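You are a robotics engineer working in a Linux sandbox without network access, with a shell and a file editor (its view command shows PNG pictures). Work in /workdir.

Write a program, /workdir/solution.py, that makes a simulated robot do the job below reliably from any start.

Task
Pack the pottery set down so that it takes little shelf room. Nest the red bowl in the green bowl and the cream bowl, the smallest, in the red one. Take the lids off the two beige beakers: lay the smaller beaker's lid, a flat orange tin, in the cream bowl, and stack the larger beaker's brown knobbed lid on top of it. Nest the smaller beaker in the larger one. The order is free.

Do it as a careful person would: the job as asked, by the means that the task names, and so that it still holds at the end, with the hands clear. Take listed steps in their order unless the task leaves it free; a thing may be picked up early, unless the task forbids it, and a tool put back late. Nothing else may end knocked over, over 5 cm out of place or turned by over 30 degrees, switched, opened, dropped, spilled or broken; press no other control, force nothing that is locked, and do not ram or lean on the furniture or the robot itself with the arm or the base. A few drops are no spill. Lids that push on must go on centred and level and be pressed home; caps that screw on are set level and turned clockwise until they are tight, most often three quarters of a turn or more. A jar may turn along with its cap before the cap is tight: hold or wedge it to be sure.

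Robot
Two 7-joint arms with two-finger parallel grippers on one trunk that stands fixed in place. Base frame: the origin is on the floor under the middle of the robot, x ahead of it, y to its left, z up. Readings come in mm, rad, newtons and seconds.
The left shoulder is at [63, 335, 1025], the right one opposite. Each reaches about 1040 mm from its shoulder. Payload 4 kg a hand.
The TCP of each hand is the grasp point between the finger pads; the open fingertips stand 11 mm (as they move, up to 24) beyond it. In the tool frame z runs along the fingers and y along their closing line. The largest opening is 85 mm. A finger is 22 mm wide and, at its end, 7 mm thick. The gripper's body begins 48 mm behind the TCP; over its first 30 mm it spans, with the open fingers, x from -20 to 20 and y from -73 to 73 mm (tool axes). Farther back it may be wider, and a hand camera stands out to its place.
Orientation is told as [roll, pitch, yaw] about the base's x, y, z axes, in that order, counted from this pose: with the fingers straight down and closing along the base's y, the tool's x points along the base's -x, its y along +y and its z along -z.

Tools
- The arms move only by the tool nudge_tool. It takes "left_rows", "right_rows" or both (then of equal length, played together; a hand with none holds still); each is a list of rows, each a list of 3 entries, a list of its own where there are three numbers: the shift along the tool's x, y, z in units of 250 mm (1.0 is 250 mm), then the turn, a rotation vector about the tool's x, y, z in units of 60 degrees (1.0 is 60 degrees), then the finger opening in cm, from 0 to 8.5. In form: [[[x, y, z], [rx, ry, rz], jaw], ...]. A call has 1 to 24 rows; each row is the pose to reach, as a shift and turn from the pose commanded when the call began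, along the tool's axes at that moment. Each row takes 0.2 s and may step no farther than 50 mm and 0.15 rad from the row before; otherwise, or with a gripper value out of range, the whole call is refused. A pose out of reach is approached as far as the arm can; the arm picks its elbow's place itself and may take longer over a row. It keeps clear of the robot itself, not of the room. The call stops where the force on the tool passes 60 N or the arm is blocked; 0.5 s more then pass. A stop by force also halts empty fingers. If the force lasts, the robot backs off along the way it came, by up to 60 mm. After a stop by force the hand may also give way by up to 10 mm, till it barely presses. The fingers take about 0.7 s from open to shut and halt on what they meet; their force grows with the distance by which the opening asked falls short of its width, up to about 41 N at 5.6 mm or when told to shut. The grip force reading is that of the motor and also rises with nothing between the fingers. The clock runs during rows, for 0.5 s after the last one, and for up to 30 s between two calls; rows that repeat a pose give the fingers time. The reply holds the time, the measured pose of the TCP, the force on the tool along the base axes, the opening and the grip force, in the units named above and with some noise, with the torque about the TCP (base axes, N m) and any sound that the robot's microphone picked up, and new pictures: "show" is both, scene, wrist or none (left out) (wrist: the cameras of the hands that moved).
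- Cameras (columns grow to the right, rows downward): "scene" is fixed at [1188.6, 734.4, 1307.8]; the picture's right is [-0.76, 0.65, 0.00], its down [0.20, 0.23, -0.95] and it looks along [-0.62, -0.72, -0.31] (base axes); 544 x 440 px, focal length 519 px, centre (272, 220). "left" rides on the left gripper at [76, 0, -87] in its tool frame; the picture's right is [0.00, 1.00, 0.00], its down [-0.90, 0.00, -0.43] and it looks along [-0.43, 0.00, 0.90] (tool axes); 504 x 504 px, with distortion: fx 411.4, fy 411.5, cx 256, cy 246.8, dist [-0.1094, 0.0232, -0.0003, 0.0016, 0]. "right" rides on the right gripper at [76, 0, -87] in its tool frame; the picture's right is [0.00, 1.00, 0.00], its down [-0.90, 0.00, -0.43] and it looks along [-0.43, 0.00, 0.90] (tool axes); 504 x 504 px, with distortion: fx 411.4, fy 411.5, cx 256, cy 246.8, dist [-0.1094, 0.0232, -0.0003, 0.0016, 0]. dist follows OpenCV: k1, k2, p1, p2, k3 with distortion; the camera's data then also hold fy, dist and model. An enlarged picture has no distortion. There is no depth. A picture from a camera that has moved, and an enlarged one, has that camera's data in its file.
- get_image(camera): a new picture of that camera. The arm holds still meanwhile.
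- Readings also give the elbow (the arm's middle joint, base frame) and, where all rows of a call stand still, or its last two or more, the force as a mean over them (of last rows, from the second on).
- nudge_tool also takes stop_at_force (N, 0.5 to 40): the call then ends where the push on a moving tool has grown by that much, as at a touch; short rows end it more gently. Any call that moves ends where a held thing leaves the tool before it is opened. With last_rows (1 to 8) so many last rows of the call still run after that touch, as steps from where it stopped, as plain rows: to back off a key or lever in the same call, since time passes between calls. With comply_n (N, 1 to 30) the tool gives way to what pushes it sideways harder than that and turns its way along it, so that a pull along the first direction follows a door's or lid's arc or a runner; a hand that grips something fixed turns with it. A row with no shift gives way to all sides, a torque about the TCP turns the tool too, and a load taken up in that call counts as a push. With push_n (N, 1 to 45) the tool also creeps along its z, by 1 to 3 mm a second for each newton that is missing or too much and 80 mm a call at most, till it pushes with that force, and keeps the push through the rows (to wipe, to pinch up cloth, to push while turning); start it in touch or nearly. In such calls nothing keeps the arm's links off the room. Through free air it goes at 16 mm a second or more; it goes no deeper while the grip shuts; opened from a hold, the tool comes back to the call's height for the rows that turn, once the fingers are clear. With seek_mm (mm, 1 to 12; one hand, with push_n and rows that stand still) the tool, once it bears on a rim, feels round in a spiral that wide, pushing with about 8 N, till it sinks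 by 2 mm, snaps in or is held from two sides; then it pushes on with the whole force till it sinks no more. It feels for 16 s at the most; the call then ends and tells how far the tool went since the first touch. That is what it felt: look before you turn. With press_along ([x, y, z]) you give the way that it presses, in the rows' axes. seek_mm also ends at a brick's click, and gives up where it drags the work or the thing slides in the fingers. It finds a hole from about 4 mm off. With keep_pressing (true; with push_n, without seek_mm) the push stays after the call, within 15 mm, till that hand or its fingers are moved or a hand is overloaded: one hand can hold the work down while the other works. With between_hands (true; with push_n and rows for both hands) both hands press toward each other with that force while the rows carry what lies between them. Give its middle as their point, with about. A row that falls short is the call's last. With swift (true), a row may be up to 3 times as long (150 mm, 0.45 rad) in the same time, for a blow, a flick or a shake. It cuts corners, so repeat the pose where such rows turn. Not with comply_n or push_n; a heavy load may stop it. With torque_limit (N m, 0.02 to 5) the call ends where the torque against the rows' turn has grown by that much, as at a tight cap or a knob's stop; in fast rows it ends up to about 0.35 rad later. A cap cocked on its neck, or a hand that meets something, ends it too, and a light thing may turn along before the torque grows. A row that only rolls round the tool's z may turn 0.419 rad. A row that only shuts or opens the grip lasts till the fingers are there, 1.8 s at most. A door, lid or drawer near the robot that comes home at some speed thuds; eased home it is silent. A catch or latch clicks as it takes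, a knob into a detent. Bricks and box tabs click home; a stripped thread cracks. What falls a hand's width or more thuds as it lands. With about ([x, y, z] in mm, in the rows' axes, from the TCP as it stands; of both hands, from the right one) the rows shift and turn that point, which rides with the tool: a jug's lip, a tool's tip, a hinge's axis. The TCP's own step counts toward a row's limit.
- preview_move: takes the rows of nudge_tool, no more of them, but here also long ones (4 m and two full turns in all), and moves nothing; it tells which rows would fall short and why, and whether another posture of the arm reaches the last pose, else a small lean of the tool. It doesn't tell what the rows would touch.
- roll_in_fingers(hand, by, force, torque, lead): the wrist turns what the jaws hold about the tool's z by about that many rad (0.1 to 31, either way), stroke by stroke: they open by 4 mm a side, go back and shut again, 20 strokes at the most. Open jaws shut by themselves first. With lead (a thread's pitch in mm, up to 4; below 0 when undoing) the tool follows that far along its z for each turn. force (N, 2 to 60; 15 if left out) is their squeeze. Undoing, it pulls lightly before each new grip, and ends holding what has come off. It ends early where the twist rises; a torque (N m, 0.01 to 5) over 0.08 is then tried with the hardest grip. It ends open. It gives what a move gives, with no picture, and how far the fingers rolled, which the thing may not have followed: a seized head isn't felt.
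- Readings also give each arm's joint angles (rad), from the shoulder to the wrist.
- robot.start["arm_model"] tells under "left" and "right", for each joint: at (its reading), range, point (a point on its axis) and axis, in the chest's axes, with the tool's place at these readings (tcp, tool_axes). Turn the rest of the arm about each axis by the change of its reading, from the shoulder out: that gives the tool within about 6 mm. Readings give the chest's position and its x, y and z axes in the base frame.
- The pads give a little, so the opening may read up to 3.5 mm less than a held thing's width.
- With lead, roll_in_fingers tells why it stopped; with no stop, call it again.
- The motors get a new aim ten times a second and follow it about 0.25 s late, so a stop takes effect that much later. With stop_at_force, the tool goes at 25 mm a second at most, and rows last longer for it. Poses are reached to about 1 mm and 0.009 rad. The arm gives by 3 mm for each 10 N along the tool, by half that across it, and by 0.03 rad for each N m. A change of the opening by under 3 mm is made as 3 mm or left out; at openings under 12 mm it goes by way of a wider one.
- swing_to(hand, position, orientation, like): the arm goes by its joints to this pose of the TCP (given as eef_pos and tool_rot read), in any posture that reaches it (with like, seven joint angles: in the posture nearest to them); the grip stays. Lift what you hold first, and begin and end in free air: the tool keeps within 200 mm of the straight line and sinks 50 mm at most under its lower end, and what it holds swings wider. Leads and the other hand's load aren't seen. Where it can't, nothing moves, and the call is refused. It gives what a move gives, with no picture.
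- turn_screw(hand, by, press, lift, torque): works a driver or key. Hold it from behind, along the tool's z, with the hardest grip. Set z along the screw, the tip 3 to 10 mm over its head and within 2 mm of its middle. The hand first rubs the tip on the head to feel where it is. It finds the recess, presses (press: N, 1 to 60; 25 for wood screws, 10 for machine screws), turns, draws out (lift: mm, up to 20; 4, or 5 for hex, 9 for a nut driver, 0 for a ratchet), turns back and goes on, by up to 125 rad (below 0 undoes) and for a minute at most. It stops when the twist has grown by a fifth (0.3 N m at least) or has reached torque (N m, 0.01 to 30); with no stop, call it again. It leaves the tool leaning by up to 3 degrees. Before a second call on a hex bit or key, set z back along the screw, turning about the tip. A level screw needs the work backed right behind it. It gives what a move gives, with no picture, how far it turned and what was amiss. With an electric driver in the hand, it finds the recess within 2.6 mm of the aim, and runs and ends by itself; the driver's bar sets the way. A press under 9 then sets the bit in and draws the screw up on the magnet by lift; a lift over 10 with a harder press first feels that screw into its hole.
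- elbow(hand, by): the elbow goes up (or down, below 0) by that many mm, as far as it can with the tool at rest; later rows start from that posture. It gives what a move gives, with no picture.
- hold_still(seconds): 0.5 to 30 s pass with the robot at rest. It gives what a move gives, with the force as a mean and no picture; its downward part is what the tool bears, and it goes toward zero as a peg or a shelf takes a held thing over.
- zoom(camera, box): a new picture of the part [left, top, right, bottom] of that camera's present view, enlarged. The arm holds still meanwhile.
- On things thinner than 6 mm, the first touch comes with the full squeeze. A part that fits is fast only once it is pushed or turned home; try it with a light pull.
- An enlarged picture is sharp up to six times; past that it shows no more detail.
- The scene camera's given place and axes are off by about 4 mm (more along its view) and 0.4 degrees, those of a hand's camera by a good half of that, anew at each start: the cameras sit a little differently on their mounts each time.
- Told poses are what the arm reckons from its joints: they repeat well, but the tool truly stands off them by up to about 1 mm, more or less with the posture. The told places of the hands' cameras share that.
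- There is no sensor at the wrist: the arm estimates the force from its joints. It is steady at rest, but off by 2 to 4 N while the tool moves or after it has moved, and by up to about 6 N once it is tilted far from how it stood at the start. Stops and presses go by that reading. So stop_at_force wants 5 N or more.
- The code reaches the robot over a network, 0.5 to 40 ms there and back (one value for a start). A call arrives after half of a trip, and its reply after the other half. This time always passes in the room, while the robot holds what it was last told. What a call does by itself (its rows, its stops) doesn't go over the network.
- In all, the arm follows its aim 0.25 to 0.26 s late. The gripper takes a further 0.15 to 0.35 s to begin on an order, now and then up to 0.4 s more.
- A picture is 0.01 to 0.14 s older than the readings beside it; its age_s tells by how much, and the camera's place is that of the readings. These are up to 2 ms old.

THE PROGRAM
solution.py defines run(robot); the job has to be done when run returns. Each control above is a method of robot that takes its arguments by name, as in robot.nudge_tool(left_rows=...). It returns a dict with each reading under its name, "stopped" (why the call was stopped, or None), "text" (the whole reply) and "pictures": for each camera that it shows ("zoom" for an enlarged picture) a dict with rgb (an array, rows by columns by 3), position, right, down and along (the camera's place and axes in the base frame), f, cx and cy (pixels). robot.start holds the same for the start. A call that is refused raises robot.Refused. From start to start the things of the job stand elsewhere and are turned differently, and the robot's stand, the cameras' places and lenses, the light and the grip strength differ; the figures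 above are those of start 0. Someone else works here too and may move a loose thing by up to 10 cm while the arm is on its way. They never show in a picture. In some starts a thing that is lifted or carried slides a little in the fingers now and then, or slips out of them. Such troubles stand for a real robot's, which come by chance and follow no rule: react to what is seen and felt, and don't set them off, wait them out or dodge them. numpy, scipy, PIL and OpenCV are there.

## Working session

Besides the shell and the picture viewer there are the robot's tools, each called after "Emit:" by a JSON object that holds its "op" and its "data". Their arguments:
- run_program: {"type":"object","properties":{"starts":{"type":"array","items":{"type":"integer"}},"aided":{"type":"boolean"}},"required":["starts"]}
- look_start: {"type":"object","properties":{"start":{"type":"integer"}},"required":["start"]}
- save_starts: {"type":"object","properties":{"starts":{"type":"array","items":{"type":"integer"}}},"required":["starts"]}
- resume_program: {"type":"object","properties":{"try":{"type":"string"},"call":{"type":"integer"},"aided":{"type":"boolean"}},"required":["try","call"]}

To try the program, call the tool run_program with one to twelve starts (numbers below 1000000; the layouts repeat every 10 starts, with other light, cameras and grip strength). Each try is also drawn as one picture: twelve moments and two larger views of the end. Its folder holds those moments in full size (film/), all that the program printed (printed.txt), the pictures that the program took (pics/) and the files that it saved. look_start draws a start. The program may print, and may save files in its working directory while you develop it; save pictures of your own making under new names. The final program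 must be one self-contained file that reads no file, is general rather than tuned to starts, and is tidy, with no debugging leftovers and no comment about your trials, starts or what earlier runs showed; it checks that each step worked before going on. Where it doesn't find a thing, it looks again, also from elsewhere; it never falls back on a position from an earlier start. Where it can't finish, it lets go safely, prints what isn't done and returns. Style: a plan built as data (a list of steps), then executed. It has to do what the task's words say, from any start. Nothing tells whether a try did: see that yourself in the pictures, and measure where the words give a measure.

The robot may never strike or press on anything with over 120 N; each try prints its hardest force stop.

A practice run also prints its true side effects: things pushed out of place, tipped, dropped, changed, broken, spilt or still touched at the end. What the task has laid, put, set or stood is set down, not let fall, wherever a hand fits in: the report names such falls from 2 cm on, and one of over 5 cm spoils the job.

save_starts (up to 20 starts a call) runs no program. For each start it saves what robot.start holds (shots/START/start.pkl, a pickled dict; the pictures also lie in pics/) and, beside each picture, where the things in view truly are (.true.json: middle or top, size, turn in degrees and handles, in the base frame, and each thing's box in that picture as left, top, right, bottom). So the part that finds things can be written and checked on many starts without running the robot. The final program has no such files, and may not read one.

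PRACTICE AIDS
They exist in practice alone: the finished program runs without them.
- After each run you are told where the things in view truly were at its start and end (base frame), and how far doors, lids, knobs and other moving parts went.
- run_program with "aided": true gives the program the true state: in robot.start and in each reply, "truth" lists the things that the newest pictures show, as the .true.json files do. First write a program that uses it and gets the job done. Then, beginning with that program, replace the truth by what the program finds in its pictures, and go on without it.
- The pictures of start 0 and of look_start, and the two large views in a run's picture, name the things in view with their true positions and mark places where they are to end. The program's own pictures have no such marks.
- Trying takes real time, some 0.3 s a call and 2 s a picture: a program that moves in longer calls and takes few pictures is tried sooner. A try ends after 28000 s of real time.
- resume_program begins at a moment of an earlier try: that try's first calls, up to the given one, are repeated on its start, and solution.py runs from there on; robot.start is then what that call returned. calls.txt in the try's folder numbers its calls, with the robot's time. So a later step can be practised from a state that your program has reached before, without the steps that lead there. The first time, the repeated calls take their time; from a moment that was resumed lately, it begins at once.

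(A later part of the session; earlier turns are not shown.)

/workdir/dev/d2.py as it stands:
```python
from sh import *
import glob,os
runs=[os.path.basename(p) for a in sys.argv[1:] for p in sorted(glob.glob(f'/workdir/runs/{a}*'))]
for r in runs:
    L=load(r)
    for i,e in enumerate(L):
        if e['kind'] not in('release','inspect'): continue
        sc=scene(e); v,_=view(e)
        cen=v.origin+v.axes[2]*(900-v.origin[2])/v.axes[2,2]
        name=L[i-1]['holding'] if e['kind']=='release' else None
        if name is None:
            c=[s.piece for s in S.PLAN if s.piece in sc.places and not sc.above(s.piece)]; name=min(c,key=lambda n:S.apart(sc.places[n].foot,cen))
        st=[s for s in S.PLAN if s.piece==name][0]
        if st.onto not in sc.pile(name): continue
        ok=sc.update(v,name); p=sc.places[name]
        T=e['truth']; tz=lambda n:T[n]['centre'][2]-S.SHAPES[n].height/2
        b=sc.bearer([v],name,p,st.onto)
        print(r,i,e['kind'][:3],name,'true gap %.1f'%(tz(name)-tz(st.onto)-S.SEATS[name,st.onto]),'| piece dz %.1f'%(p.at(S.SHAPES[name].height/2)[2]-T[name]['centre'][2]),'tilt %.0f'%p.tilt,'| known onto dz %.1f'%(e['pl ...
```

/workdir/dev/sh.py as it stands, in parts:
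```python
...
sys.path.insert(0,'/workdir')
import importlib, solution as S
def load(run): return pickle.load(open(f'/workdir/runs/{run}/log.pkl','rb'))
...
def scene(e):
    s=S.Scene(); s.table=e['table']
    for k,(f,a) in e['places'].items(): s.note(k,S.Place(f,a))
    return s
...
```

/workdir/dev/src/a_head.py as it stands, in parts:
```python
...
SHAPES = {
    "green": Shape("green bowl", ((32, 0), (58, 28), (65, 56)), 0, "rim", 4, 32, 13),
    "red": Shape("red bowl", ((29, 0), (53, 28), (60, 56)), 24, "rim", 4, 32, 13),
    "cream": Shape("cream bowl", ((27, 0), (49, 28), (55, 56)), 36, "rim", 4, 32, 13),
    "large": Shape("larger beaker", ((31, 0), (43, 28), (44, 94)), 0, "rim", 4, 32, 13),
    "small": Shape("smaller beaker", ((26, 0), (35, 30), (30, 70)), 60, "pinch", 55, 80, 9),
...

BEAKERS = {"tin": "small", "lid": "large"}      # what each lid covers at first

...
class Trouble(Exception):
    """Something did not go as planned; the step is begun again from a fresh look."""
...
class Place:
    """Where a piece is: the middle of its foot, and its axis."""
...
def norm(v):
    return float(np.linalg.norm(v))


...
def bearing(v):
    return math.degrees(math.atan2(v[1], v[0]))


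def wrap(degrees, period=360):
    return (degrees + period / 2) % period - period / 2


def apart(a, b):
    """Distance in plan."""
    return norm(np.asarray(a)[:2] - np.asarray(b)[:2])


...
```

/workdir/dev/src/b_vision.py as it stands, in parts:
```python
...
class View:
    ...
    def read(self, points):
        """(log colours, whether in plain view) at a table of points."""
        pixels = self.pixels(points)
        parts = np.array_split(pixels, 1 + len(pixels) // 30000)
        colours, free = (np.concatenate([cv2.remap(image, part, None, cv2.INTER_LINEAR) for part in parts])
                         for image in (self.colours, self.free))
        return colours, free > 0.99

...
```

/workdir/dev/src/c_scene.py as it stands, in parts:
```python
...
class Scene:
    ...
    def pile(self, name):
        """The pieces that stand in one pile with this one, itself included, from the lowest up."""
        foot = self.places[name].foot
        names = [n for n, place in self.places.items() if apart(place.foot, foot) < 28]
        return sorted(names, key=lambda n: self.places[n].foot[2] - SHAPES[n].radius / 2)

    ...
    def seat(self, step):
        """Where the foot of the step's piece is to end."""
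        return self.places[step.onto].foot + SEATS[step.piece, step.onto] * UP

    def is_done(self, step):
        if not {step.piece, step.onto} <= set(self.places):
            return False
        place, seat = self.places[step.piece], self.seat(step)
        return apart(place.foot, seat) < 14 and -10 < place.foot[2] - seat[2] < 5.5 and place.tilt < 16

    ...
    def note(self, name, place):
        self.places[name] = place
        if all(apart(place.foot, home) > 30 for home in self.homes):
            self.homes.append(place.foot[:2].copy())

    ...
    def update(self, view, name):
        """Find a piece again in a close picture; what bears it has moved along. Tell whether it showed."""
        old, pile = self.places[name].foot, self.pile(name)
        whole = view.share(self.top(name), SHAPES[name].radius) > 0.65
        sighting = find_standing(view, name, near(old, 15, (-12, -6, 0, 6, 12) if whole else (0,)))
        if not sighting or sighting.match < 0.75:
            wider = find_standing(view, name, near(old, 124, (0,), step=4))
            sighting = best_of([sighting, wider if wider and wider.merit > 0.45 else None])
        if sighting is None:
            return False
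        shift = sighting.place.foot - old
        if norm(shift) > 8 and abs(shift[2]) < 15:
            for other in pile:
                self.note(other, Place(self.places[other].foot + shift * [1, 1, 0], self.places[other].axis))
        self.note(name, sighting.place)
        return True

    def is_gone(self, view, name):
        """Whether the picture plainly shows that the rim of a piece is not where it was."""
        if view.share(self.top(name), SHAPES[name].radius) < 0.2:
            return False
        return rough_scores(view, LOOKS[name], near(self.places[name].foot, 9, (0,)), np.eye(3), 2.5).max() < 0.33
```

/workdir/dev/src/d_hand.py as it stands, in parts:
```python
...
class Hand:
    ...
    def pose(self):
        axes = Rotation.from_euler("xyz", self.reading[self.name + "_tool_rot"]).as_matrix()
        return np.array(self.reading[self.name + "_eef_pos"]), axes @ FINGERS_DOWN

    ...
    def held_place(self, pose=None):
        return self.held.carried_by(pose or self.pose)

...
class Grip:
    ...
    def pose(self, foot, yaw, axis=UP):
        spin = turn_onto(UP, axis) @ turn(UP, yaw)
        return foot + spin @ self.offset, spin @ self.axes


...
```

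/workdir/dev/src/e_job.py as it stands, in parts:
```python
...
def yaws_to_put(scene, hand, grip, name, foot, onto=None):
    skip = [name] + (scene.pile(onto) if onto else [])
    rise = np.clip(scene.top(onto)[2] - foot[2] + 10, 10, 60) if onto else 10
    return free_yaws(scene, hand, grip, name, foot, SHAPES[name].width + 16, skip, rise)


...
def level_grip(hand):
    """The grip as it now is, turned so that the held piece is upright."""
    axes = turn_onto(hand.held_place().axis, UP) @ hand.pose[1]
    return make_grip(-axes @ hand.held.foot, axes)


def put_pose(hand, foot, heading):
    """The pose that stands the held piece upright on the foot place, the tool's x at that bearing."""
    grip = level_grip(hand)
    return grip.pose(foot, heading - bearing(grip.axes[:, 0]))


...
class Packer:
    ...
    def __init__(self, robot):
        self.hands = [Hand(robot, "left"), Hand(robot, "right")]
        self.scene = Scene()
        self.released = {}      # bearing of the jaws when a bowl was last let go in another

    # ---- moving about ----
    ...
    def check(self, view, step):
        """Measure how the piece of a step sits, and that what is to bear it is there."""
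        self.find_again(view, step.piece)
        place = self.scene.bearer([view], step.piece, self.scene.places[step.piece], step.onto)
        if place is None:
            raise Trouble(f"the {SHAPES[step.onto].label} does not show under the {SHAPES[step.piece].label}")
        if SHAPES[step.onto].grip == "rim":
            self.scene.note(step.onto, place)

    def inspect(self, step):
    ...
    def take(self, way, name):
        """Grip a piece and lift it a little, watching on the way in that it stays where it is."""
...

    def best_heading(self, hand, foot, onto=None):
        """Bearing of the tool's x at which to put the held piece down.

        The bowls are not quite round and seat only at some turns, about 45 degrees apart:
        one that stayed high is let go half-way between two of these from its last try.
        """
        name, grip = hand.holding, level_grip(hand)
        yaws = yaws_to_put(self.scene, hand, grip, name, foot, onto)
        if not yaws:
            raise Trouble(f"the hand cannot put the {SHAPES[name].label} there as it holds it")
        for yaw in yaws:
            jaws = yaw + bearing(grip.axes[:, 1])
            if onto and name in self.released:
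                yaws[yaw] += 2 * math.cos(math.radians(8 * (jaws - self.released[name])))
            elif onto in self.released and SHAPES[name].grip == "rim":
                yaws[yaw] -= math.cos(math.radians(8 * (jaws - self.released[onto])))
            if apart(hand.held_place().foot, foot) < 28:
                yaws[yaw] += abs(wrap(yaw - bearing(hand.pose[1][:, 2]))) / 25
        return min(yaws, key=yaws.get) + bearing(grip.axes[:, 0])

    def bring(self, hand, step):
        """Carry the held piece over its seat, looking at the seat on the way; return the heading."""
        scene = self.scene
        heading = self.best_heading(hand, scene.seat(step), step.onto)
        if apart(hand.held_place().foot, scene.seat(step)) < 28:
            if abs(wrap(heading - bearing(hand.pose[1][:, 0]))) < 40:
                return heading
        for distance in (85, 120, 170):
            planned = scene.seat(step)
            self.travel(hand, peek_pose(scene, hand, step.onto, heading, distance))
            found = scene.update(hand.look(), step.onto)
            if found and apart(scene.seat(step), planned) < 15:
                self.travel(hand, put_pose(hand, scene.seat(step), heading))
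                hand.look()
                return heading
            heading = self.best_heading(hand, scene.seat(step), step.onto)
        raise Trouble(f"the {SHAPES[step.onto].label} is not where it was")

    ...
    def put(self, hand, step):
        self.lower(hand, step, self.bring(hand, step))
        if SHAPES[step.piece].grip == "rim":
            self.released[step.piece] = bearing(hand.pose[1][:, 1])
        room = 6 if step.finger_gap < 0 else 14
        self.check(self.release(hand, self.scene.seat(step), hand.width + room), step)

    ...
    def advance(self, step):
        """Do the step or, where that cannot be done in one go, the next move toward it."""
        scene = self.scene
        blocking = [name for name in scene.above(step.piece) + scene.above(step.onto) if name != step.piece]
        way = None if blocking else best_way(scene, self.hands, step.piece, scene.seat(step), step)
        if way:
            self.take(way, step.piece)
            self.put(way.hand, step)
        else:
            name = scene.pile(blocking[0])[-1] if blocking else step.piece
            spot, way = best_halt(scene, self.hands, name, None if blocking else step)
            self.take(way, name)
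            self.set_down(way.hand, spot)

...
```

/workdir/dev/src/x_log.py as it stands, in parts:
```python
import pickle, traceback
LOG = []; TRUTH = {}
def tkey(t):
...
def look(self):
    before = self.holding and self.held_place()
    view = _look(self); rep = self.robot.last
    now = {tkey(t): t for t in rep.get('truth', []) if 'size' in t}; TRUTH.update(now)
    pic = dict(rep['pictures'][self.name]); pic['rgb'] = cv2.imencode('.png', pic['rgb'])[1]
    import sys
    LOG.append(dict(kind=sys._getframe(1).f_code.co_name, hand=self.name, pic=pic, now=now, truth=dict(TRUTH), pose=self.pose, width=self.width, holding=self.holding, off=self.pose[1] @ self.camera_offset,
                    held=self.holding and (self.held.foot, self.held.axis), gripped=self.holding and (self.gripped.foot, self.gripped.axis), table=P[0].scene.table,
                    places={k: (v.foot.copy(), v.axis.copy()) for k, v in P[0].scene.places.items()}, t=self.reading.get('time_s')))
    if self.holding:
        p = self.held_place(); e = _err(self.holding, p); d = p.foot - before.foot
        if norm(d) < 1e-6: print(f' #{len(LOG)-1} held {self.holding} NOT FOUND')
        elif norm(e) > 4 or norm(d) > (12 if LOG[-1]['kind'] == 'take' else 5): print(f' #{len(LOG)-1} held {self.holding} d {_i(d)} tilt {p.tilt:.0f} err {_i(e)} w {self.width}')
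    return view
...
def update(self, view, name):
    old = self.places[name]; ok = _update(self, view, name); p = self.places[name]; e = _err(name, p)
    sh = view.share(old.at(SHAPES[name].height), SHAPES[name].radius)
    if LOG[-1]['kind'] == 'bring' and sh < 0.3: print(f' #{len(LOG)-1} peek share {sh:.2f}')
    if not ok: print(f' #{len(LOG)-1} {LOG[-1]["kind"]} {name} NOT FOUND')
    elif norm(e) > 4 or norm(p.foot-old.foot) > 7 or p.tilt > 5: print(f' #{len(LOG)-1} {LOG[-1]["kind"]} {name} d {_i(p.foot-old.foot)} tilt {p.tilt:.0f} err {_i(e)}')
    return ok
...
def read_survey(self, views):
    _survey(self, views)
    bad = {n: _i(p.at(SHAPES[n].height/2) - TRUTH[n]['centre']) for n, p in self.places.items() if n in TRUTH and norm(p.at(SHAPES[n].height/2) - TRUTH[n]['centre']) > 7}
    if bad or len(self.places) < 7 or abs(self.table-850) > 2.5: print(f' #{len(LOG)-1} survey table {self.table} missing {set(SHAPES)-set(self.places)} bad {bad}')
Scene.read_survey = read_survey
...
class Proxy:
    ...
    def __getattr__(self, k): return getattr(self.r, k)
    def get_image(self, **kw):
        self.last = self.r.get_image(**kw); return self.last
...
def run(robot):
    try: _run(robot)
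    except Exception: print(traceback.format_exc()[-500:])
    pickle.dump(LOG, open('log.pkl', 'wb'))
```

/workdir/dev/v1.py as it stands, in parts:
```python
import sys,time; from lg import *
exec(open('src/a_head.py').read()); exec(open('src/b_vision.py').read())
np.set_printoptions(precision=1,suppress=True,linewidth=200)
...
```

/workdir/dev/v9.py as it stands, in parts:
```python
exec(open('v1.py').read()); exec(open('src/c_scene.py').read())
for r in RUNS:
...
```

```bash
cd /workdir/dev; python3 sh.py 015_start0 20 21 24 25 28 29; grep -n -i "short\|reach" /workdir/runs/015_start9/calls.txt | head; head -c 1500 /workdir/runs/015_start9/calls.txt
```

```text
20 take [663. 413. 915.] {'red': [807, -211, 884], 'green': [807, -211, 878], 'cream': [689, 364, 878], 'tin': [846, -31, 935], 'lid': [656, -272, 964], 'small': [846, -31, 885], 'large': [656, -272, 897]}
21 take [664. 413. 929.] {'red': [807, -211, 884], 'green': [807, -211, 878], 'cream': [680, 363, 882], 'tin': [846, -31, 935], 'lid': [656, -272, 964], 'small': [846, -31, 885], 'large': [656, -272, 897]}
24 lower [ 820. -159.  945.] {'red': [808, -211, 884], 'green': [807, -211, 878], 'cream': [810, -213, 902], 'tin': [846, -31, 935], 'lid': [656, -272, 964], 'small': [846, -31, 885], 'large': [656, -272, 897]}
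25 release [ 763. -132. 1027.] {'red': [808, -211, 884], 'green': [807, -211, 878], 'cream': [810, -213, 902], 'tin': [846, -31, 935], 'lid': [656, -272, 964], 'small': [846, -31, 885], 'large': [656, -272, 897]}
28 take [ 753. -199.  935.] {'red': [808, -211, 884], 'green': [807, -211, 878], 'cream': [810, -213, 902], 'tin': [846, -31, 935], 'lid': [656, -272, 964], 'small': [846, -31, 885], 'large': [656, -272, 897]}
29 take [ 754. -199.  948.] {'red': [808, -213, 884], 'green': [808, -213, 878], 'cream': [806, -213, 899], 'tin': [846, -31, 935], 'lid': [656, -272, 964], 'small': [846, -31, 885], 'large': [656, -272, 897]}
1 7.8 s swing_to
2 15.5 s swing_to
3 17.8 s nudge_tool
4 19.8 s nudge_tool
5 19.8 s get_image
6 22.6 s nudge_tool
7 22.6 s get_image
8 24.9 s nudge_tool
9 27.3 s nudge_tool
10 27.3 s get_image
11 29.3 s nudge_tool
12 29.3 s get_image
13 39.8 s nudge_tool
14 39.8 s get_image
15 40.7 s nudge_tool
16 40.7 s get_image
17 43.5 s nudge_tool
18 43.5 s get_image
19 45.3 s nudge_tool
20 46.3 s nudge_tool
21 46.3 s get_image
22 49.7 s nudge_tool
23 49.7 s get_image
24 51.1 s nudge_tool
25 51.1 s get_image
26 52.0 s nudge_tool
27 54.7 s nudge_tool
28 54.7 s get_image
29 56.3 s nudge_tool
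30 57.4 s nudge_tool
31 59.0 s nudge_tool
32 59.0 s get_image
33 62.6 s nudge_tool
34 65.2 s nudge_tool
35 65.2 s get_image
36 66.8 s nudge_tool
37 66.8 s get_image
38 69.2 s nudge_tool
39 69.2 s get_image
40 70.9 s nudge_tool
41 71.8 s nudge_tool
42 71.8 s get_image
43 75.6 s nudge_tool
44 75.6 s get_image
45 76.8 s nudge_tool
46 76.8 s get_image
47 77.5 s nudge_tool
48 80.4 s nudge_tool
49 80.4 s get_image
50 81.9 s nudge_tool
51 83.0 s nudge_tool
52 84.6 s nudge_tool
53 84.6 s get_image
54 89.4 s nudge_tool
55 93.5 s nudge_tool
56 97.5 s nudge_tool
57 100.0 s nudge_tool
58 100.0 s get_image
59 102.7 s nudge_tool
60 102.7 s get_image
61 106.0 s nudge_tool
62 108.4 s nudge_tool
63 108.4 s get_image
64 110.4 s nudge_tool
65 110.4 s get_image
66 117.5 s nudge_tool
67 117.5 s get_image
68 118.4 s nudge_tool
69 118.4 s get_image
70 121.3 s nudge_tool
71 121.3 s get_image
72 123.5 s nudge_tool
73 124.4 s nu
```

View /tmp/m.png

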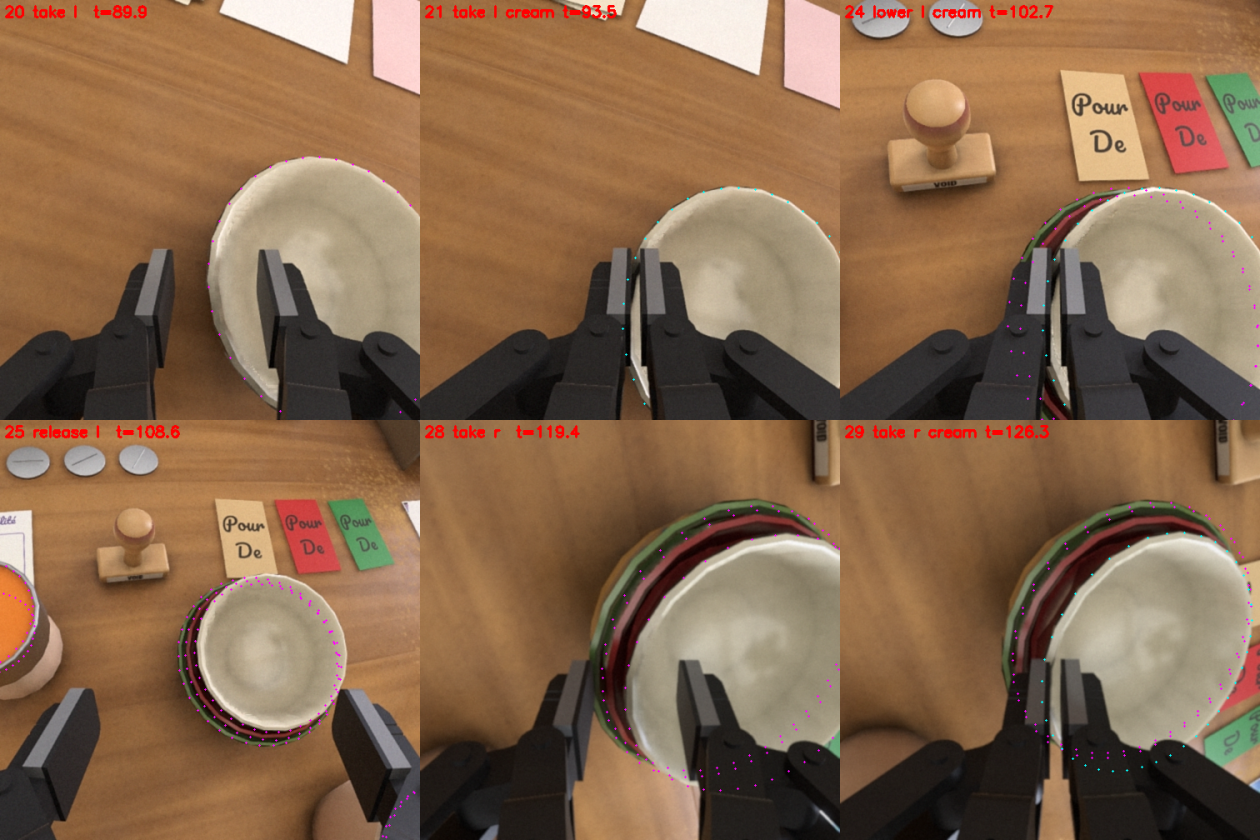

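```bash
cd /workdir/dev; cat > build.sh <<'E'
#!/bin/sh
cd /workdir/dev/src
cat a_head.py b_vision.py c_scene.py d_hand.py e_job.py > ../pure.py
if [ "$1" = final ]; then cp ../pure.py /workdir/solution.py
elif [ "$1" = pure ]; then exit 0
else cat ../pure.py x_log.py > /workdir/solution.py; fi
cd /workdir && python3 -c "import solution" && wc -l solution.py
E
./build.sh; sed -i 's/import importlib, solution as S/import pure as S/' sh.py; python3 d2.py 014 015 | grep -v " tin \| lid "
```

```text
1354 solution.py
014_start0 30 rel red true gap 9.0 | piece dz 0.8 tilt 1 | known onto dz 1.3 | bearer [0.1 0.8 3.7]
014_start0 36 rel red true gap 0.0 | piece dz 1.6 tilt 0 | known onto dz 3.7 | bearer [-0.1 -0.7  1.6]
014_start0 44 rel cream true gap 0.0 | piece dz 0.8 tilt 1 | known onto dz 1.6 | bearer [-1.4  1.4  1.9]
014_start0 68 rel small true gap 1.0 | piece dz -2.9 tilt 0 | known onto dz 1.2 | bearer [ 0.1  0.2 -0.5]
014_start0 70 ins small true gap 1.0 | piece dz -3.4 tilt 0 | known onto dz -0.5 | bearer [ 0.4  0.3 -0.7]
014_start1 11 rel red true gap 0.0 | piece dz 1.2 tilt 0 | known onto dz 0.2 | bearer [-0.6 -0.8  1.2]
014_start1 19 rel cream true gap 0.0 | piece dz -0.2 tilt 0 | known onto dz 1.2 | bearer [0.1 1.2 1.7]
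014_start1 44 rel small true gap 0.0 | piece dz 0.7 tilt 0 | known onto dz 0.2 | bearer [-0.2 -1.2  0.3]
014_start1 46 ins small true gap 0.0 | piece dz -0.0 tilt 0 | known onto dz 0.3 | bearer [-0.9 -1.2  0. ]
015_start0 11 rel red true gap 10.0 | piece dz 0.7 tilt 1 | known onto dz 1.4 | bearer [ 0.4  0.5 -1.2]
015_start0 17 rel red true gap 0.0 | piece dz 1.5 tilt 1 | known onto dz -1.2 | bearer [ 0.9 -0.7  1.6]
015_start0 25 rel cream true gap 12.0 | piece dz 1.0 tilt 7 | known onto dz 1.4 | bearer [-1.1  1.8  7. ]
015_start0 31 rel cream true gap 9.0 | piece dz 1.4 tilt 0 | known onto dz 7.0 | bearer [-0.5  1.1  4.3]
015_start0 37 rel cream true gap 12.0 | piece dz 0.3 tilt 3 | known onto dz 4.3 | bearer [-0.3  0.8  0.5]
015_start0 43 rel cream true gap 0.0 | piece dz 1.1 tilt 1 | known onto dz 0.5 | bearer [-0.   0.9  2.2]
015_start0 67 rel small true gap 1.0 | piece dz -3.0 tilt 0 | known onto dz -0.1 | bearer [ 0.1  0.5 -0.7]
015_start0 69 ins small true gap 1.0 | piece dz -3.3 tilt 0 | known onto dz -0.7 | bearer [ 0.1  0.7 -0.8]
015_start2 11 rel red true gap 0.0 | piece dz 1.8 tilt 1 | known onto dz 0.5 | bearer [0.1 0.5 1.8]
015_start2 19 rel cream true gap 0.0 | piece dz 1.4 tilt 0 | known onto dz 1.8 | bearer [-1.   1.6  2.9]
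015_start2 44 rel small true gap 1.0 | piece dz -2.1 tilt 0 | known onto dz -3.0 | bearer [-0.9  0.5 -0.2]
015_start2 46 ins small true gap 1.0 | piece dz -0.9 tilt 0 | known onto dz -0.2 | bearer [-0.1  1.1  1.2]
015_start3 19 rel red true gap 5.0 | piece dz -1.7 tilt 0 | known onto dz -0.4 | bearer [-0.2  0.4 -0.3]
015_start3 27 rel cream true gap 0.0 | piece dz -0.6 tilt 0 | known onto dz 4.7 | bearer [-1.5  0.3  0.8]
015_start3 52 rel small true gap 1.0 | piece dz -1.5 tilt 0 | known onto dz -0.1 | bearer [-0.9 -0.1 -0.9]
015_start3 54 ins small true gap 1.0 | piece dz -1.8 tilt 0 | known onto dz -0.9 | bearer [-1.3  0.2 -1.2]
015_start4 11 rel red true gap 0.0 | piece dz 0.9 tilt 0 | known onto dz 1.1 | bearer [-1.5 -1.9  1.1]
015_start4 19 rel cream true gap 0.0 | piece dz -0.7 tilt 0 | known onto dz 1.2 | bearer [-2.7 -2.   0.5]
015_start4 43 rel small true gap 1.0 | piece dz -0.7 tilt 1 | known onto dz 0.4 | bearer [-0.5 -0.2 -0.3]
015_start4 45 ins small true gap 1.0 | piece dz -1.6 tilt 0 | known onto dz -0.3 | bearer [ 0.1 -0.2 -0.5]
015_start5 11 rel red true gap 0.0 | piece dz 1.0 tilt 1 | known onto dz 0.3 | bearer [-0.4 -0.3  0.8]
015_start5 19 rel cream true gap 0.0 | piece dz 1.3 tilt 0 | known onto dz 2.0 | bearer [ 0.5 -1.1  2.9]
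015_start5 44 rel small true gap 1.0 | piece dz 1.1 tilt 0 | known onto dz 1.2 | bearer [ 1.2 -0.8  1.1]
015_start5 46 ins small true gap 1.0 | piece dz -0.0 tilt 0 | known onto dz 1.1 | bearer [-0.4 -0.7 -0.3]
015_start6 11 rel red true gap 0.0 | piece dz 1.3 tilt 0 | known onto dz -0.2 | bearer [-1.  -0.9  1.5]
015_start6 27 rel cream true gap 0.0 | piece dz -0.1 tilt 0 | known onto dz 1.8 | bearer [-1.  -1.7  1.8]
015_start6 53 rel small true gap 1.0 | piece dz -0.4 tilt 0 | known onto dz 0.2 | bearer [ 0.2 -0.8 -0.1]
015_start6 55 ins small true gap 1.0 | piece dz -0.4 tilt 0 | known onto dz -0.1 | bearer [-0.8 -0.4 -0.6]
015_start7 11 rel red true gap 0.0 | piece dz 0.2 tilt 0 | known onto dz -0.8 | bearer [0.1 0.5 0.8]
015_start7 19 rel cream true gap 0.0 | piece dz 0.1 tilt 0 | known onto dz 0.1 | bearer [-1.1  0.6  1.3]
015_start7 44 rel small true gap 0.0 | piece dz 2.0 tilt 0 | known onto dz 0.7 | bearer [-0.1 -1.2  0.3]
015_start7 46 ins small true gap 0.0 | piece dz 1.6 tilt 0 | known onto dz 0.3 | bearer [-0.3 -1.2  0.1]
015_start8 11 rel red true gap 8.0 | piece dz -0.5 tilt 1 | known onto dz 0.5 | bearer [-0.3  1.4 -4.3]
015_start8 17 rel red true gap 0.0 | piece dz 0.7 tilt 0 | known onto dz -4.3 | bearer [-1.2  0.5  0.8]
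015_start8 25 rel cream true gap 0.0 | piece dz 0.8 tilt 1 | known onto dz 0.9 | bearer [-0.3 -0.9  2.7]
015_start8 49 rel small true gap 0.0 | piece dz 1.2 tilt 0 | known onto dz 0.6 | bearer [0.9 0.7 0.2]
015_start8 51 ins small true gap 0.0 | piece dz 0.6 tilt 0 | known onto dz 0.2 | bearer [ 1.1  0.9 -0.3]
015_start9 11 rel red true gap 0.0 | piece dz 0.5 tilt 1 | known onto dz -0.1 | bearer [-1.  -0.1  0.6]
015_start9 19 rel cream true gap 0.0 | piece dz 0.5 tilt 0 | known onto dz 0.6 | bearer [0.4 0.8 1.8]
015_start9 48 rel small true gap 1.0 | piece dz -2.1 tilt 0 | known onto dz -0.1 | bearer [-0.2 -0.4 -0.6]
015_start9 50 ins small true gap 1.0 | piece dz -2.6 tilt 0 | known onto dz -0.6 | bearer [-0.4  0.1 -0.7]
```

```bash
cd /workdir/dev; python3 - <<'E'
p='src/e_job.py'; s=open(p).read()
s=s.replace('''        if SHAPES[step.onto].grip == "rim":
            self.scene.note(step.onto, place)
''','''        if SHAPES[step.onto].grip == "rim":     # a covered rim tells its height poorly
            self.scene.note(step.onto, Place(np.r_[place.foot[:2], self.scene.places[step.onto].foot[2]]))
''')
open(p,'w').write(s)
p='src/c_scene.py'; s=open(p).read()
s=s.replace('''        self.note(name, sighting.place)
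        return True
''','''        self.note(name, sighting.place)
        if whole and pile == [name] and SHAPES[name].grip == "rim" and norm(shift) < 8 and sighting.match > 0.9:
            self.refine_table(sighting.place.foot[2])
        return True

    def refine_table(self, level):
        """Take in the level at which a lone piece was seen to stand."""
        if abs(level - self.table) < 5:
            self.table += (level - self.table) / 2
            for name in set(self.places) & {"green", "large"}:
                self.places[name].foot[2] = self.table
''')
s=s.replace("-10 < place.foot[2] - seat[2] < 5.5","-10 < place.foot[2] - seat[2] < 4.5")
open(p,'w').write(s)
p='src/x_log.py'; s=open(p).read()
s=s.replace('''    def get_image(self, **kw):''','''    def nudge_tool(self, **kw):
        r = self.r.nudge_tool(**kw); h = 'left' if 'left_rows' in kw else 'right'
        import sys
        fr = sys._getframe(3); who = []
        while fr and len(who) < 4: who.append(fr.f_code.co_name); fr = fr.f_back
        MOVES.append(dict(n=len(LOG), who='<'.join(who), hand=h, kw=kw, **{k.replace(h + '_', ''): v for k, v in r.items() if k not in ('pictures', 'truth') and not k.startswith('left' if h == 'right' else 'right')})); return r
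    def get_image(self, **kw):''')
s=s.replace("LOG = []; TRUTH = {}","LOG = []; TRUTH = {}; MOVES = []")
s=s.replace("    pickle.dump(LOG, open('log.pkl', 'wb'))","    pickle.dump(LOG, open('log.pkl', 'wb')); pickle.dump(MOVES, open('moves.pkl', 'wb'))\n")
s=s.replace("abs(self.table-850) > 2.5","abs(self.table-850) > 4")
open(p,'w').write(s)
E
./build.sh
cat > mv.py <<'E'
"""python3 mv.py run n0 n1: moves between pictures n0..n1"""
import sys,pickle,numpy as np
M=pickle.load(open(f'/workdir/runs/{sys.argv[1]}/moves.pkl','rb')); a,b=int(sys.argv[2]),int(sys.argv[3])
for m in M:
    if a<=m['n']<=b:
        print(m['n'],m['time_s'],m['hand'][0],m['who'],len(m['kw'][m['hand']+'_rows']),np.round(m['eef_pos']),np.round(m['tool_rot'],2),'F',np.round(m['force']),'w',m['grip_width'],m['stopped'] or '', np.round(m['joint angles'],2) if len(sys.argv)>4 else '')
        if len(sys.argv)>5: print('    ',m['text'][:300])
E
```

```text
1370 solution.py
```

Emit:
{"op": "run_program", "data": {"starts": [9], "aided": true}}

```text
start 9: the program ran to its end; ended at 252 s after 219 calls; force stops 0; side effects: none; picture: runs/016_start9/film.png
truly, at the start (base frame, mm): stoneware bowl middle [653.0, 132.0, 878.0], turned 26.0 degrees; stoneware bowl middle [765.0, -187.0, 878.0], turned 78.0 degrees; stoneware bowl middle [776.0, 336.0, 878.0], turned -122.0 degrees; tin of encaustic wax middle [850.0, -29.0, 935.0], turned 89.0 degrees; teapot lid middle [820.0, -371.0, 964.0], turned -140.0 degrees; bisque beaker middle [850.0, -29.0, 885.0], turned 89.0 degrees; bisque beaker middle [820.0, -371.0, 897.0], turned -140.0 degrees
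truly, at the end (base frame, mm): stoneware bowl middle [751.0, -186.0, 884.0], turned -2.0 degrees; stoneware bowl middle [750.0, -186.0, 878.0], turned 85.0 degrees; stoneware bowl middle [751.0, -186.0, 890.0], turned -133.0 degrees; tin of encaustic wax middle [751.0, -186.0, 896.0], turned 90.0 degrees; teapot lid middle [751.0, -186.0, 931.0], turned -123.0 degrees; bisque beaker middle [818.0, -369.0, 892.0], turned 90.0 degrees; bisque beaker middle [817.0, -369.0, 897.0], turned -140.0 degrees
red:r0 cream:l35  #16 held cream d 0,4,-3 tilt 3 err 2,1,1 w 7.9
 #19 release cream d 0,0,10 tilt 0 err 2,1,1
 #19 check cream 0,-1,10 done False
cream:r0  #25 release cream d -5,-1,9 tilt 2 err -1,-1,0
 #25 check cream 0,0,9 done False
cream:r0  #31 release cream d -1,0,9 tilt 1 err -1,-1,0
 #31 check cream 0,2,9 done False
cream:r0  #37 release cream d -3,0,10 tilt 2 err -1,-1,0
 #37 check cream 1,0,10 done False
cream:r0  #43 release cream d -2,0,9 tilt 1 err -1,-1,-1
 #43 check cream 0,1,9 done False
cream:r0  #49 release cream d -3,2,10 tilt 1 err -1,-1,0
 #49 check cream 1,1,10 done False
cream:r0 tin:r35 lid:r20 small:r35 The set is packed.
```

```bash
cd /workdir/dev; cat > d3.py <<'E'
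from sh import *
L=load(sys.argv[1])
for i in range(int(sys.argv[2]),int(sys.argv[3])):
    e=L[i]; T=e['truth']; ax=e['pose'][1]
    tn=lambda n:[v for k,v in T[n].items() if 'turn' in k][0]
    print(i,e['kind'],e['hand'][0],e['holding'],'jaws %.0f'%S.bearing(ax[:,1]),'w',e['width'],{n:([round(x) for x in T[n]['centre']],round(tn(n))) for n in('green','red','cream')},'rel r-g %.0f c-r %.0f'%(S.wrap(tn('red')-tn('green'),45),S.wrap(tn('cream')-tn('red'),45)))
E
python3 d3.py 016_start9 15 58; python3 mv.py 016_start9 20 32
```

```text
20 91.1 l follow<park<travel<take 17 [ 388.  484. 1180.] [ 0.    0.26 -3.14] F [-1. -1. -2.] w 85.3  
20 94.9 r follow<travel<take<take 12 [ 688. -202. 1047.] [-0.21  0.    1.78] F [ 2. -0.  0.] w 32.0  
21 96.5 r follow<take<take<advance 2 [ 702. -202.  976.] [-0.22 -0.01  1.78] F [ 2. -1.  2.] w 32.0  
22 98.7 r follow<take<take<advance 4 [ 710. -199.  938.] [-0.22 -0.01  1.78] F [ 1. -0.  2.] w 32.0  
23 100.6 r set_jaw<take<take<advance 3 [ 711. -199.  939.] [-0.22 -0.01  1.78] F [ 3. -0.  1.] w 7.9  
23 101.5 r follow<shift<take<take 2 [ 710. -199.  952.] [-0.21 -0.01  1.78] F [ 1. -0. -4.] w 7.9  
24 102.5 r follow<lower<put<advance 2 [ 714. -189.  953.] [-0.21  0.    1.61] F [-2. -1. -1.] w 7.9  
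24 103.5 r follow<lower<put<advance 3 [ 713. -190.  942.] [-0.22  0.    1.62] F [-1. -0.  0.] w 7.9  
25 105.1 r set_jaw<let_go<release<put 3 [ 715. -190.  942.] [-0.22  0.    1.62] F [1. 1. 0.] w 21.6  
25 107.0 r follow<shift<release<put 3 [ 712. -190.  963.] [-0.22  0.    1.62] F [1. 0. 1.] w 21.6  
25 108.6 r follow<shift<release<put 3 [ 696. -190. 1051.] [-0.22  0.    1.62] F [ 1. -1.  1.] w 85.3  
26 109.8 r follow<travel<take<take 2 [ 691. -200. 1047.] [-0.18  0.01  1.78] F [ 2. -1.  0.] w 31.7  
27 110.8 r follow<take<take<advance 2 [ 703. -199.  980.] [-0.18  0.01  1.78] F [ 1. -1. -0.] w 31.7  
28 113.0 r follow<take<take<advance 5 [ 711. -198.  940.] [-0.18  0.01  1.78] F [ 1. -0.  1.] w 31.7  
29 114.7 r set_jaw<take<take<advance 3 [ 711. -196.  939.] [-0.18  0.    1.78] F [3. 2. 1.] w 7.9  
29 115.8 r follow<shift<take<take 2 [ 710. -197.  953.] [-0.18  0.01  1.78] F [ 1. -0. -3.] w 7.9  
30 117.5 r follow<lower<put<advance 2 [ 714. -207.  955.] [-0.21  0.01  1.99] F [ 1. -0. -2.] w 7.9  
30 118.6 r follow<lower<put<advance 3 [ 713. -207.  941.] [-0.21  0.01  1.99] F [ 2. -1.  0.] w 7.9  
31 120.3 r set_jaw<let_go<release<put 3 [ 713. -206.  942.] [-0.21  0.01  1.99] F [ 2. -1.  1.] w 21.6  
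31 121.5 r follow<shift<release<put 3 [ 711. -208.  963.] [-0.21  0.01  1.99] F [ 1. -0.  0.] w 21.6  
31 123.0 r follow<shift<release<put 3 [ 697. -213. 1052.] [-0.21  0.01  1.99] F [ 1. -2.  1.] w 85.0  
32 124.7 r follow<travel<take<take 2 [ 685. -206. 1046.] [-0.21 -0.02  1.78] F [ 1. -1.  1.] w 32.0  Traceback (most recent call last):
  File "/workdir/dev/d3.py", line 6, in <module>
    print(i,e['kind'],e['hand'][0],e['holding'],'jaws %.0f'%S.bearing(ax[:,1]),'w',e['width'],{n:([round(x) for x in T[n]['centre']],round(tn(n))) for n in('green','red','cream')},'rel r-g %.0f c-r %.0f'%(S.wrap(tn('red')-tn('green'),45),S.wrap(tn('cream')-tn('red'),45)))
                                                                                                                                           ~~^^^
  File "/workdir/dev/d3.py", line 5, in <lambda>
    tn=lambda n:[v for k,v in T[n].items() if 'turn' in k][0]
                ~~~~~~~~~~~~~~~~~~~~~~~~~~~~~~~~~~~~~~~~~~^^^
IndexError: list index out of range
```

```bash
cd /workdir/dev; python3 -c "
from sh import *
print(load('016_start9')[20]['truth']['red'])"; sed -i "s/if 'turn' in k\]/if 'turn' in k or 'yaw' in k]/" d3.py; python3 d3.py 016_start9 15 58 | grep -v "^.. take . None"
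```

```text
{'name': 'stoneware bowl', 'centre': [765.0, -187.0, 884.0], 'size': [120.0, 120.0, 56.0], 'yaw': -7.0, 'tilt': 0, 'foot_top_z': [856.0, 912.0]}
15 take l cream jaws -73 w 8.6 {'green': ([765, -187, 878], 78), 'red': ([765, -187, 884], -7), 'cream': ([775, 337, 891], -121)} rel r-g 5 c-r 21
16 bring l cream jaws -140 w 7.9 {'green': ([765, -187, 878], 78), 'red': ([765, -187, 884], -7), 'cream': ([719, -114, 949], 169)} rel r-g 5 c-r -4
17 bring l cream jaws -112 w 7.9 {'green': ([765, -187, 878], 78), 'red': ([765, -187, 884], -7), 'cream': ([766, -187, 948], -163)} rel r-g 5 c-r -21
18 lower l cream jaws -113 w 7.9 {'green': ([765, -187, 878], 78), 'red': ([765, -187, 884], -7), 'cream': ([765, -188, 902], -164)} rel r-g 5 c-r -22
19 release l None jaws -113 w 85.3 {'green': ([765, -187, 878], 78), 'red': ([765, -187, 884], -7), 'cream': ([765, -187, 899], -164)} rel r-g 5 c-r -22
23 take r cream jaws -168 w 7.9 {'green': ([761, -186, 878], 81), 'red': ([761, -186, 884], -5), 'cream': ([761, -186, 912], -162)} rel r-g 4 c-r -22
24 lower r cream jaws -177 w 7.9 {'green': ([764, -185, 879], 81), 'red': ([765, -185, 885], -7), 'cream': ([766, -186, 903], -171)} rel r-g 2 c-r 16
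25 release r None jaws -177 w 85.3 {'green': ([764, -185, 878], 81), 'red': ([764, -186, 884], -6), 'cream': ([764, -186, 899], -171)} rel r-g 3 c-r 15
29 take r cream jaws -168 w 7.9 {'green': ([762, -188, 878], 81), 'red': ([762, -188, 884], -7), 'cream': ([761, -189, 912], -174)} rel r-g 2 c-r 13
30 lower r cream jaws -156 w 7.9 {'green': ([762, -188, 878], 81), 'red': ([762, -187, 884], -7), 'cream': ([762, -187, 901], -162)} rel r-g 2 c-r -20
31 release r None jaws -156 w 85.0 {'green': ([762, -188, 878], 81), 'red': ([762, -187, 884], -8), 'cream': ([762, -187, 899], -162)} rel r-g 1 c-r -19
35 take r cream jaws -168 w 7.9 {'green': ([759, -187, 878], 81), 'red': ([759, -187, 884], -7), 'cream': ([758, -187, 911], -160)} rel r-g 2 c-r -18
36 lower r cream jaws -179 w 7.9 {'green': ([759, -187, 878], 81), 'red': ([759, -188, 885], -7), 'cream': ([760, -189, 902], -171)} rel r-g 2 c-r 16
37 release r None jaws -179 w 85.3 {'green': ([759, -187, 878], 81), 'red': ([759, -187, 884], -5), 'cream': ([759, -188, 900], -168)} rel r-g 4 c-r 17
41 take r cream jaws -168 w 8.3 {'green': ([756, -188, 878], 82), 'red': ([756, -188, 884], -4), 'cream': ([756, -188, 913], -168)} rel r-g 4 c-r 16
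42 lower r cream jaws -159 w 8.3 {'green': ([756, -188, 878], 82), 'red': ([756, -188, 884], -5), 'cream': ([757, -188, 902], -159)} rel r-g 3 c-r -19
43 release r None jaws -159 w 85.3 {'green': ([756, -188, 878], 82), 'red': ([756, -188, 884], -4), 'cream': ([756, -188, 900], -157)} rel r-g 4 c-r -18
47 take r cream jaws -168 w 5.0 {'green': ([751, -185, 878], 83), 'red': ([751, -185, 884], -4), 'cream': ([750, -184, 911], -150)} rel r-g 3 c-r -11
48 lower r cream jaws 177 w 5.0 {'green': ([753, -187, 878], 83), 'red': ([754, -188, 885], -5), 'cream': ([755, -189, 902], -161)} rel r-g 2 c-r -21
49 release r None jaws 176 w 85.0 {'green': ([753, -187, 878], 83), 'red': ([754, -187, 884], -4), 'cream': ([753, -187, 900], -160)} rel r-g 3 c-r -21
53 take r cream jaws -168 w 7.2 {'green': ([750, -185, 878], 86), 'red': ([749, -185, 884], -1), 'cream': ([749, -185, 913], -156)} rel r-g 3 c-r -20
54 lower r cream jaws -161 w 7.2 {'green': ([750, -185, 878], 86), 'red': ([750, -186, 885], -2), 'cream': ([751, -188, 902], -148)} rel r-g 2 c-r -11
55 release r None jaws -161 w 85.3 {'green': ([750, -186, 878], 85), 'red': ([751, -186, 884], -2), 'cream': ([751, -185, 890], -134)} rel r-g 3 c-r 3
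```

```bash
cd /workdir/dev; cat > d4.py <<'E'
from sh import *
import glob,os
runs=[os.path.basename(p) for a in sys.argv[1:] for p in sorted(glob.glob(f'/workdir/runs/{a}*'))]
R=[];Q=[]
for r in runs:
    L=load(r)
    for i,e in enumerate(L):
        n=e['holding']
        if e['kind']=='lower' and n in('red','cream'):
            T=e['truth']; ax=e['pose'][1]; o={'red':'green','cream':'red'}[n]
            radial=S.bearing(e['pose'][0]+14*ax[:,2]-np.array(T[n]['centre']))
            pitch=np.degrees(np.arcsin(abs(ax[2,0])))
            R.append((e['width'],n,round(S.wrap(S.bearing(ax[:,1])-T[n]['yaw'],45)),round(S.wrap(radial-T[n]['yaw'],45)),round(pitch)))
            Q.append((abs(round(S.wrap(T[n]['yaw']-T[o]['yaw'],45))),L[i+1]['truth'][n]['centre'][2]-L[i+1]['truth'][o]['centre'][2]-6))
for x in sorted(R): print(x)
print(sorted(Q))
E
python3 d4.py 014 015 016
```

```text
(3.5, 'cream', -22, -15, 26)
(3.5, 'cream', 21, 13, 44)
(3.5, 'red', -22, -22, 0)
(3.5, 'red', -22, -15, 2)
(3.5, 'red', -22, -13, 6)
(3.5, 'red', 22, -21, 0)
(3.5, 'red', 22, 15, 1)
(3.5, 'red', 22, 22, 0)
(3.6, 'cream', -22, -22, 0)
(3.6, 'cream', -22, 22, 29)
(3.6, 'cream', 22, 15, 36)
(3.6, 'cream', 22, 17, 29)
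(3.6, 'red', -22, 16, 1)
(3.6, 'red', -22, 21, 25)
(4.0, 'cream', -22, -16, 3)
(4.0, 'cream', -20, -11, 10)
(4.0, 'red', -22, 13, 3)
(4.0, 'red', -22, 14, 3)
(4.0, 'red', 21, 12, 5)
(4.3, 'red', -22, -10, 1)
(4.5, 'cream', 21, 21, 5)
(5.0, 'cream', -22, -12, 1)
(5.3, 'red', -19, -11, 1)
(5.5, 'cream', -18, -11, 1)
(5.5, 'red', 18, 9, 1)
(6.8, 'cream', 12, 7, 44)
(7.2, 'cream', -13, -8, 1)
(7.2, 'red', -11, -8, 15)
(7.9, 'cream', -8, -5, 0)
(7.9, 'cream', -6, -4, 0)
(7.9, 'cream', 6, 2, 34)
(7.9, 'cream', 6, 4, 0)
(8.3, 'cream', 0, 0, 0)
(8.5, 'cream', -4, -2, 5)
(8.5, 'cream', -1, 1, 6)
(9.0, 'cream', -5, -3, 38)
[(0, 0.0), (0, 0.0), (0, 0.0), (1, 0.0), (1, 0.0), (1, 0.0), (2, 0.0), (4, 0.0), (4, 0.0), (5, 0.0), (5, 0.0), (6, 0.0), (7, 0.0), (7, 0.0), (8, 0.0), (9, 0.0), (10, 0.0), (10, 0.0), (11, 0.0), (11, 0.0), (11, 5.0), (12, 0.0), (14, 0.0), (14, 0.0), (15, 8.0), (15, 12.0), (16, 9.0), (16, 9.0), (16, 10.0), (18, 10.0), (19, 10.0), (20, 9.0), (21, 9.0), (21, 10.0), (22, 9.0), (22, 12.0)]
```

```bash
cd /workdir/dev; python3 - <<'E'
p='src/e_job.py'; s=open(p).read()
s=s.replace('''        self.released = {}      # bearing of the jaws when a bowl was last let go in another
''','''        self.sides = {}         # the way that a flatter side of a bowl is thought to face
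''')
a=s.index('    def best_heading'); b=s.index('    def bring')
s=s[:a]+'''    def best_heading(self, hand, foot, onto=None):
        """Bearing of the tool's x at which to put the held piece down; bowls go in side on side."""
        name, grip = hand.holding, level_grip(hand)
        yaws = yaws_to_put(self.scene, hand, grip, name, foot, onto)
        if not yaws:
            raise Trouble(f"the hand cannot put the {SHAPES[name].label} there as it holds it")
        for yaw in yaws:
            if onto in self.sides and SHAPES[name].grip == "rim":
                off = yaw + side_of_bowl(hand, grip.axes) - self.sides[onto]
                yaws[yaw] += abs(wrap(off, BOWL_SIDE)) / 5
            if apart(hand.held_place().foot, foot) < 28:
                yaws[yaw] += abs(wrap(yaw - bearing(hand.pose[1][:, 2]))) / 25
        return min(yaws, key=yaws.get) + bearing(grip.axes[:, 0])

'''+s[b:]
s=s.replace('''            self.released[step.piece] = bearing(hand.pose[1][:, 1])
''','''            self.sides[step.piece] = side_of_bowl(hand, hand.pose[1])
''')
s=s.replace('''        if way:
            self.take(way, step.piece)
''','''        if way:
            stuck = step.onto in scene.pile(step.piece) and SHAPES[step.piece].grip == "rim"
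            self.take(way, step.piece)
            if stuck:       # it stayed high, so its corners lay on the sides of the other
                self.sides[step.onto] = side_of_bowl(way.hand, way.hand.pose[1]) + BOWL_SIDE / 2
''')
s=s.replace('''def put_pose(''','''def side_of_bowl(hand, axes):
    """The way that a flatter side of the held bowl faces; on a corner the jaws stay farther open."""
    return bearing(axes[:, 1]) + (BOWL_SIDE / 2 if hand.width > 6.2 else 0)


def put_pose(''')
open(p,'w').write(s)
p='src/a_head.py'; s=open(p).read()
s=s.replace('''BEAKERS = {"tin"''','''BOWL_SIDE = 45          # the bowls are not quite round: their flatter sides lie this far apart
BEAKERS = {"tin"''')
open(p,'w').write(s)
p='src/x_log.py'; s=open(p).read()
s=s.replace("elif norm(e) > 4 or norm(d) > (12 if LOG[-1]['kind'] == 'take' else 5)","elif (norm(e) > 6 and norm(d) > 2) or norm(d) > 15")
s=s.replace("elif norm(e) > 4 or norm(p.foot-old.foot) > 7 or p.tilt > 5","elif norm(e) > 4.5 or norm(p.foot-old.foot) > 14 or p.tilt > 8")
open(p,'w').write(s)
E
./build.sh
```

```text
1373 solution.py
```

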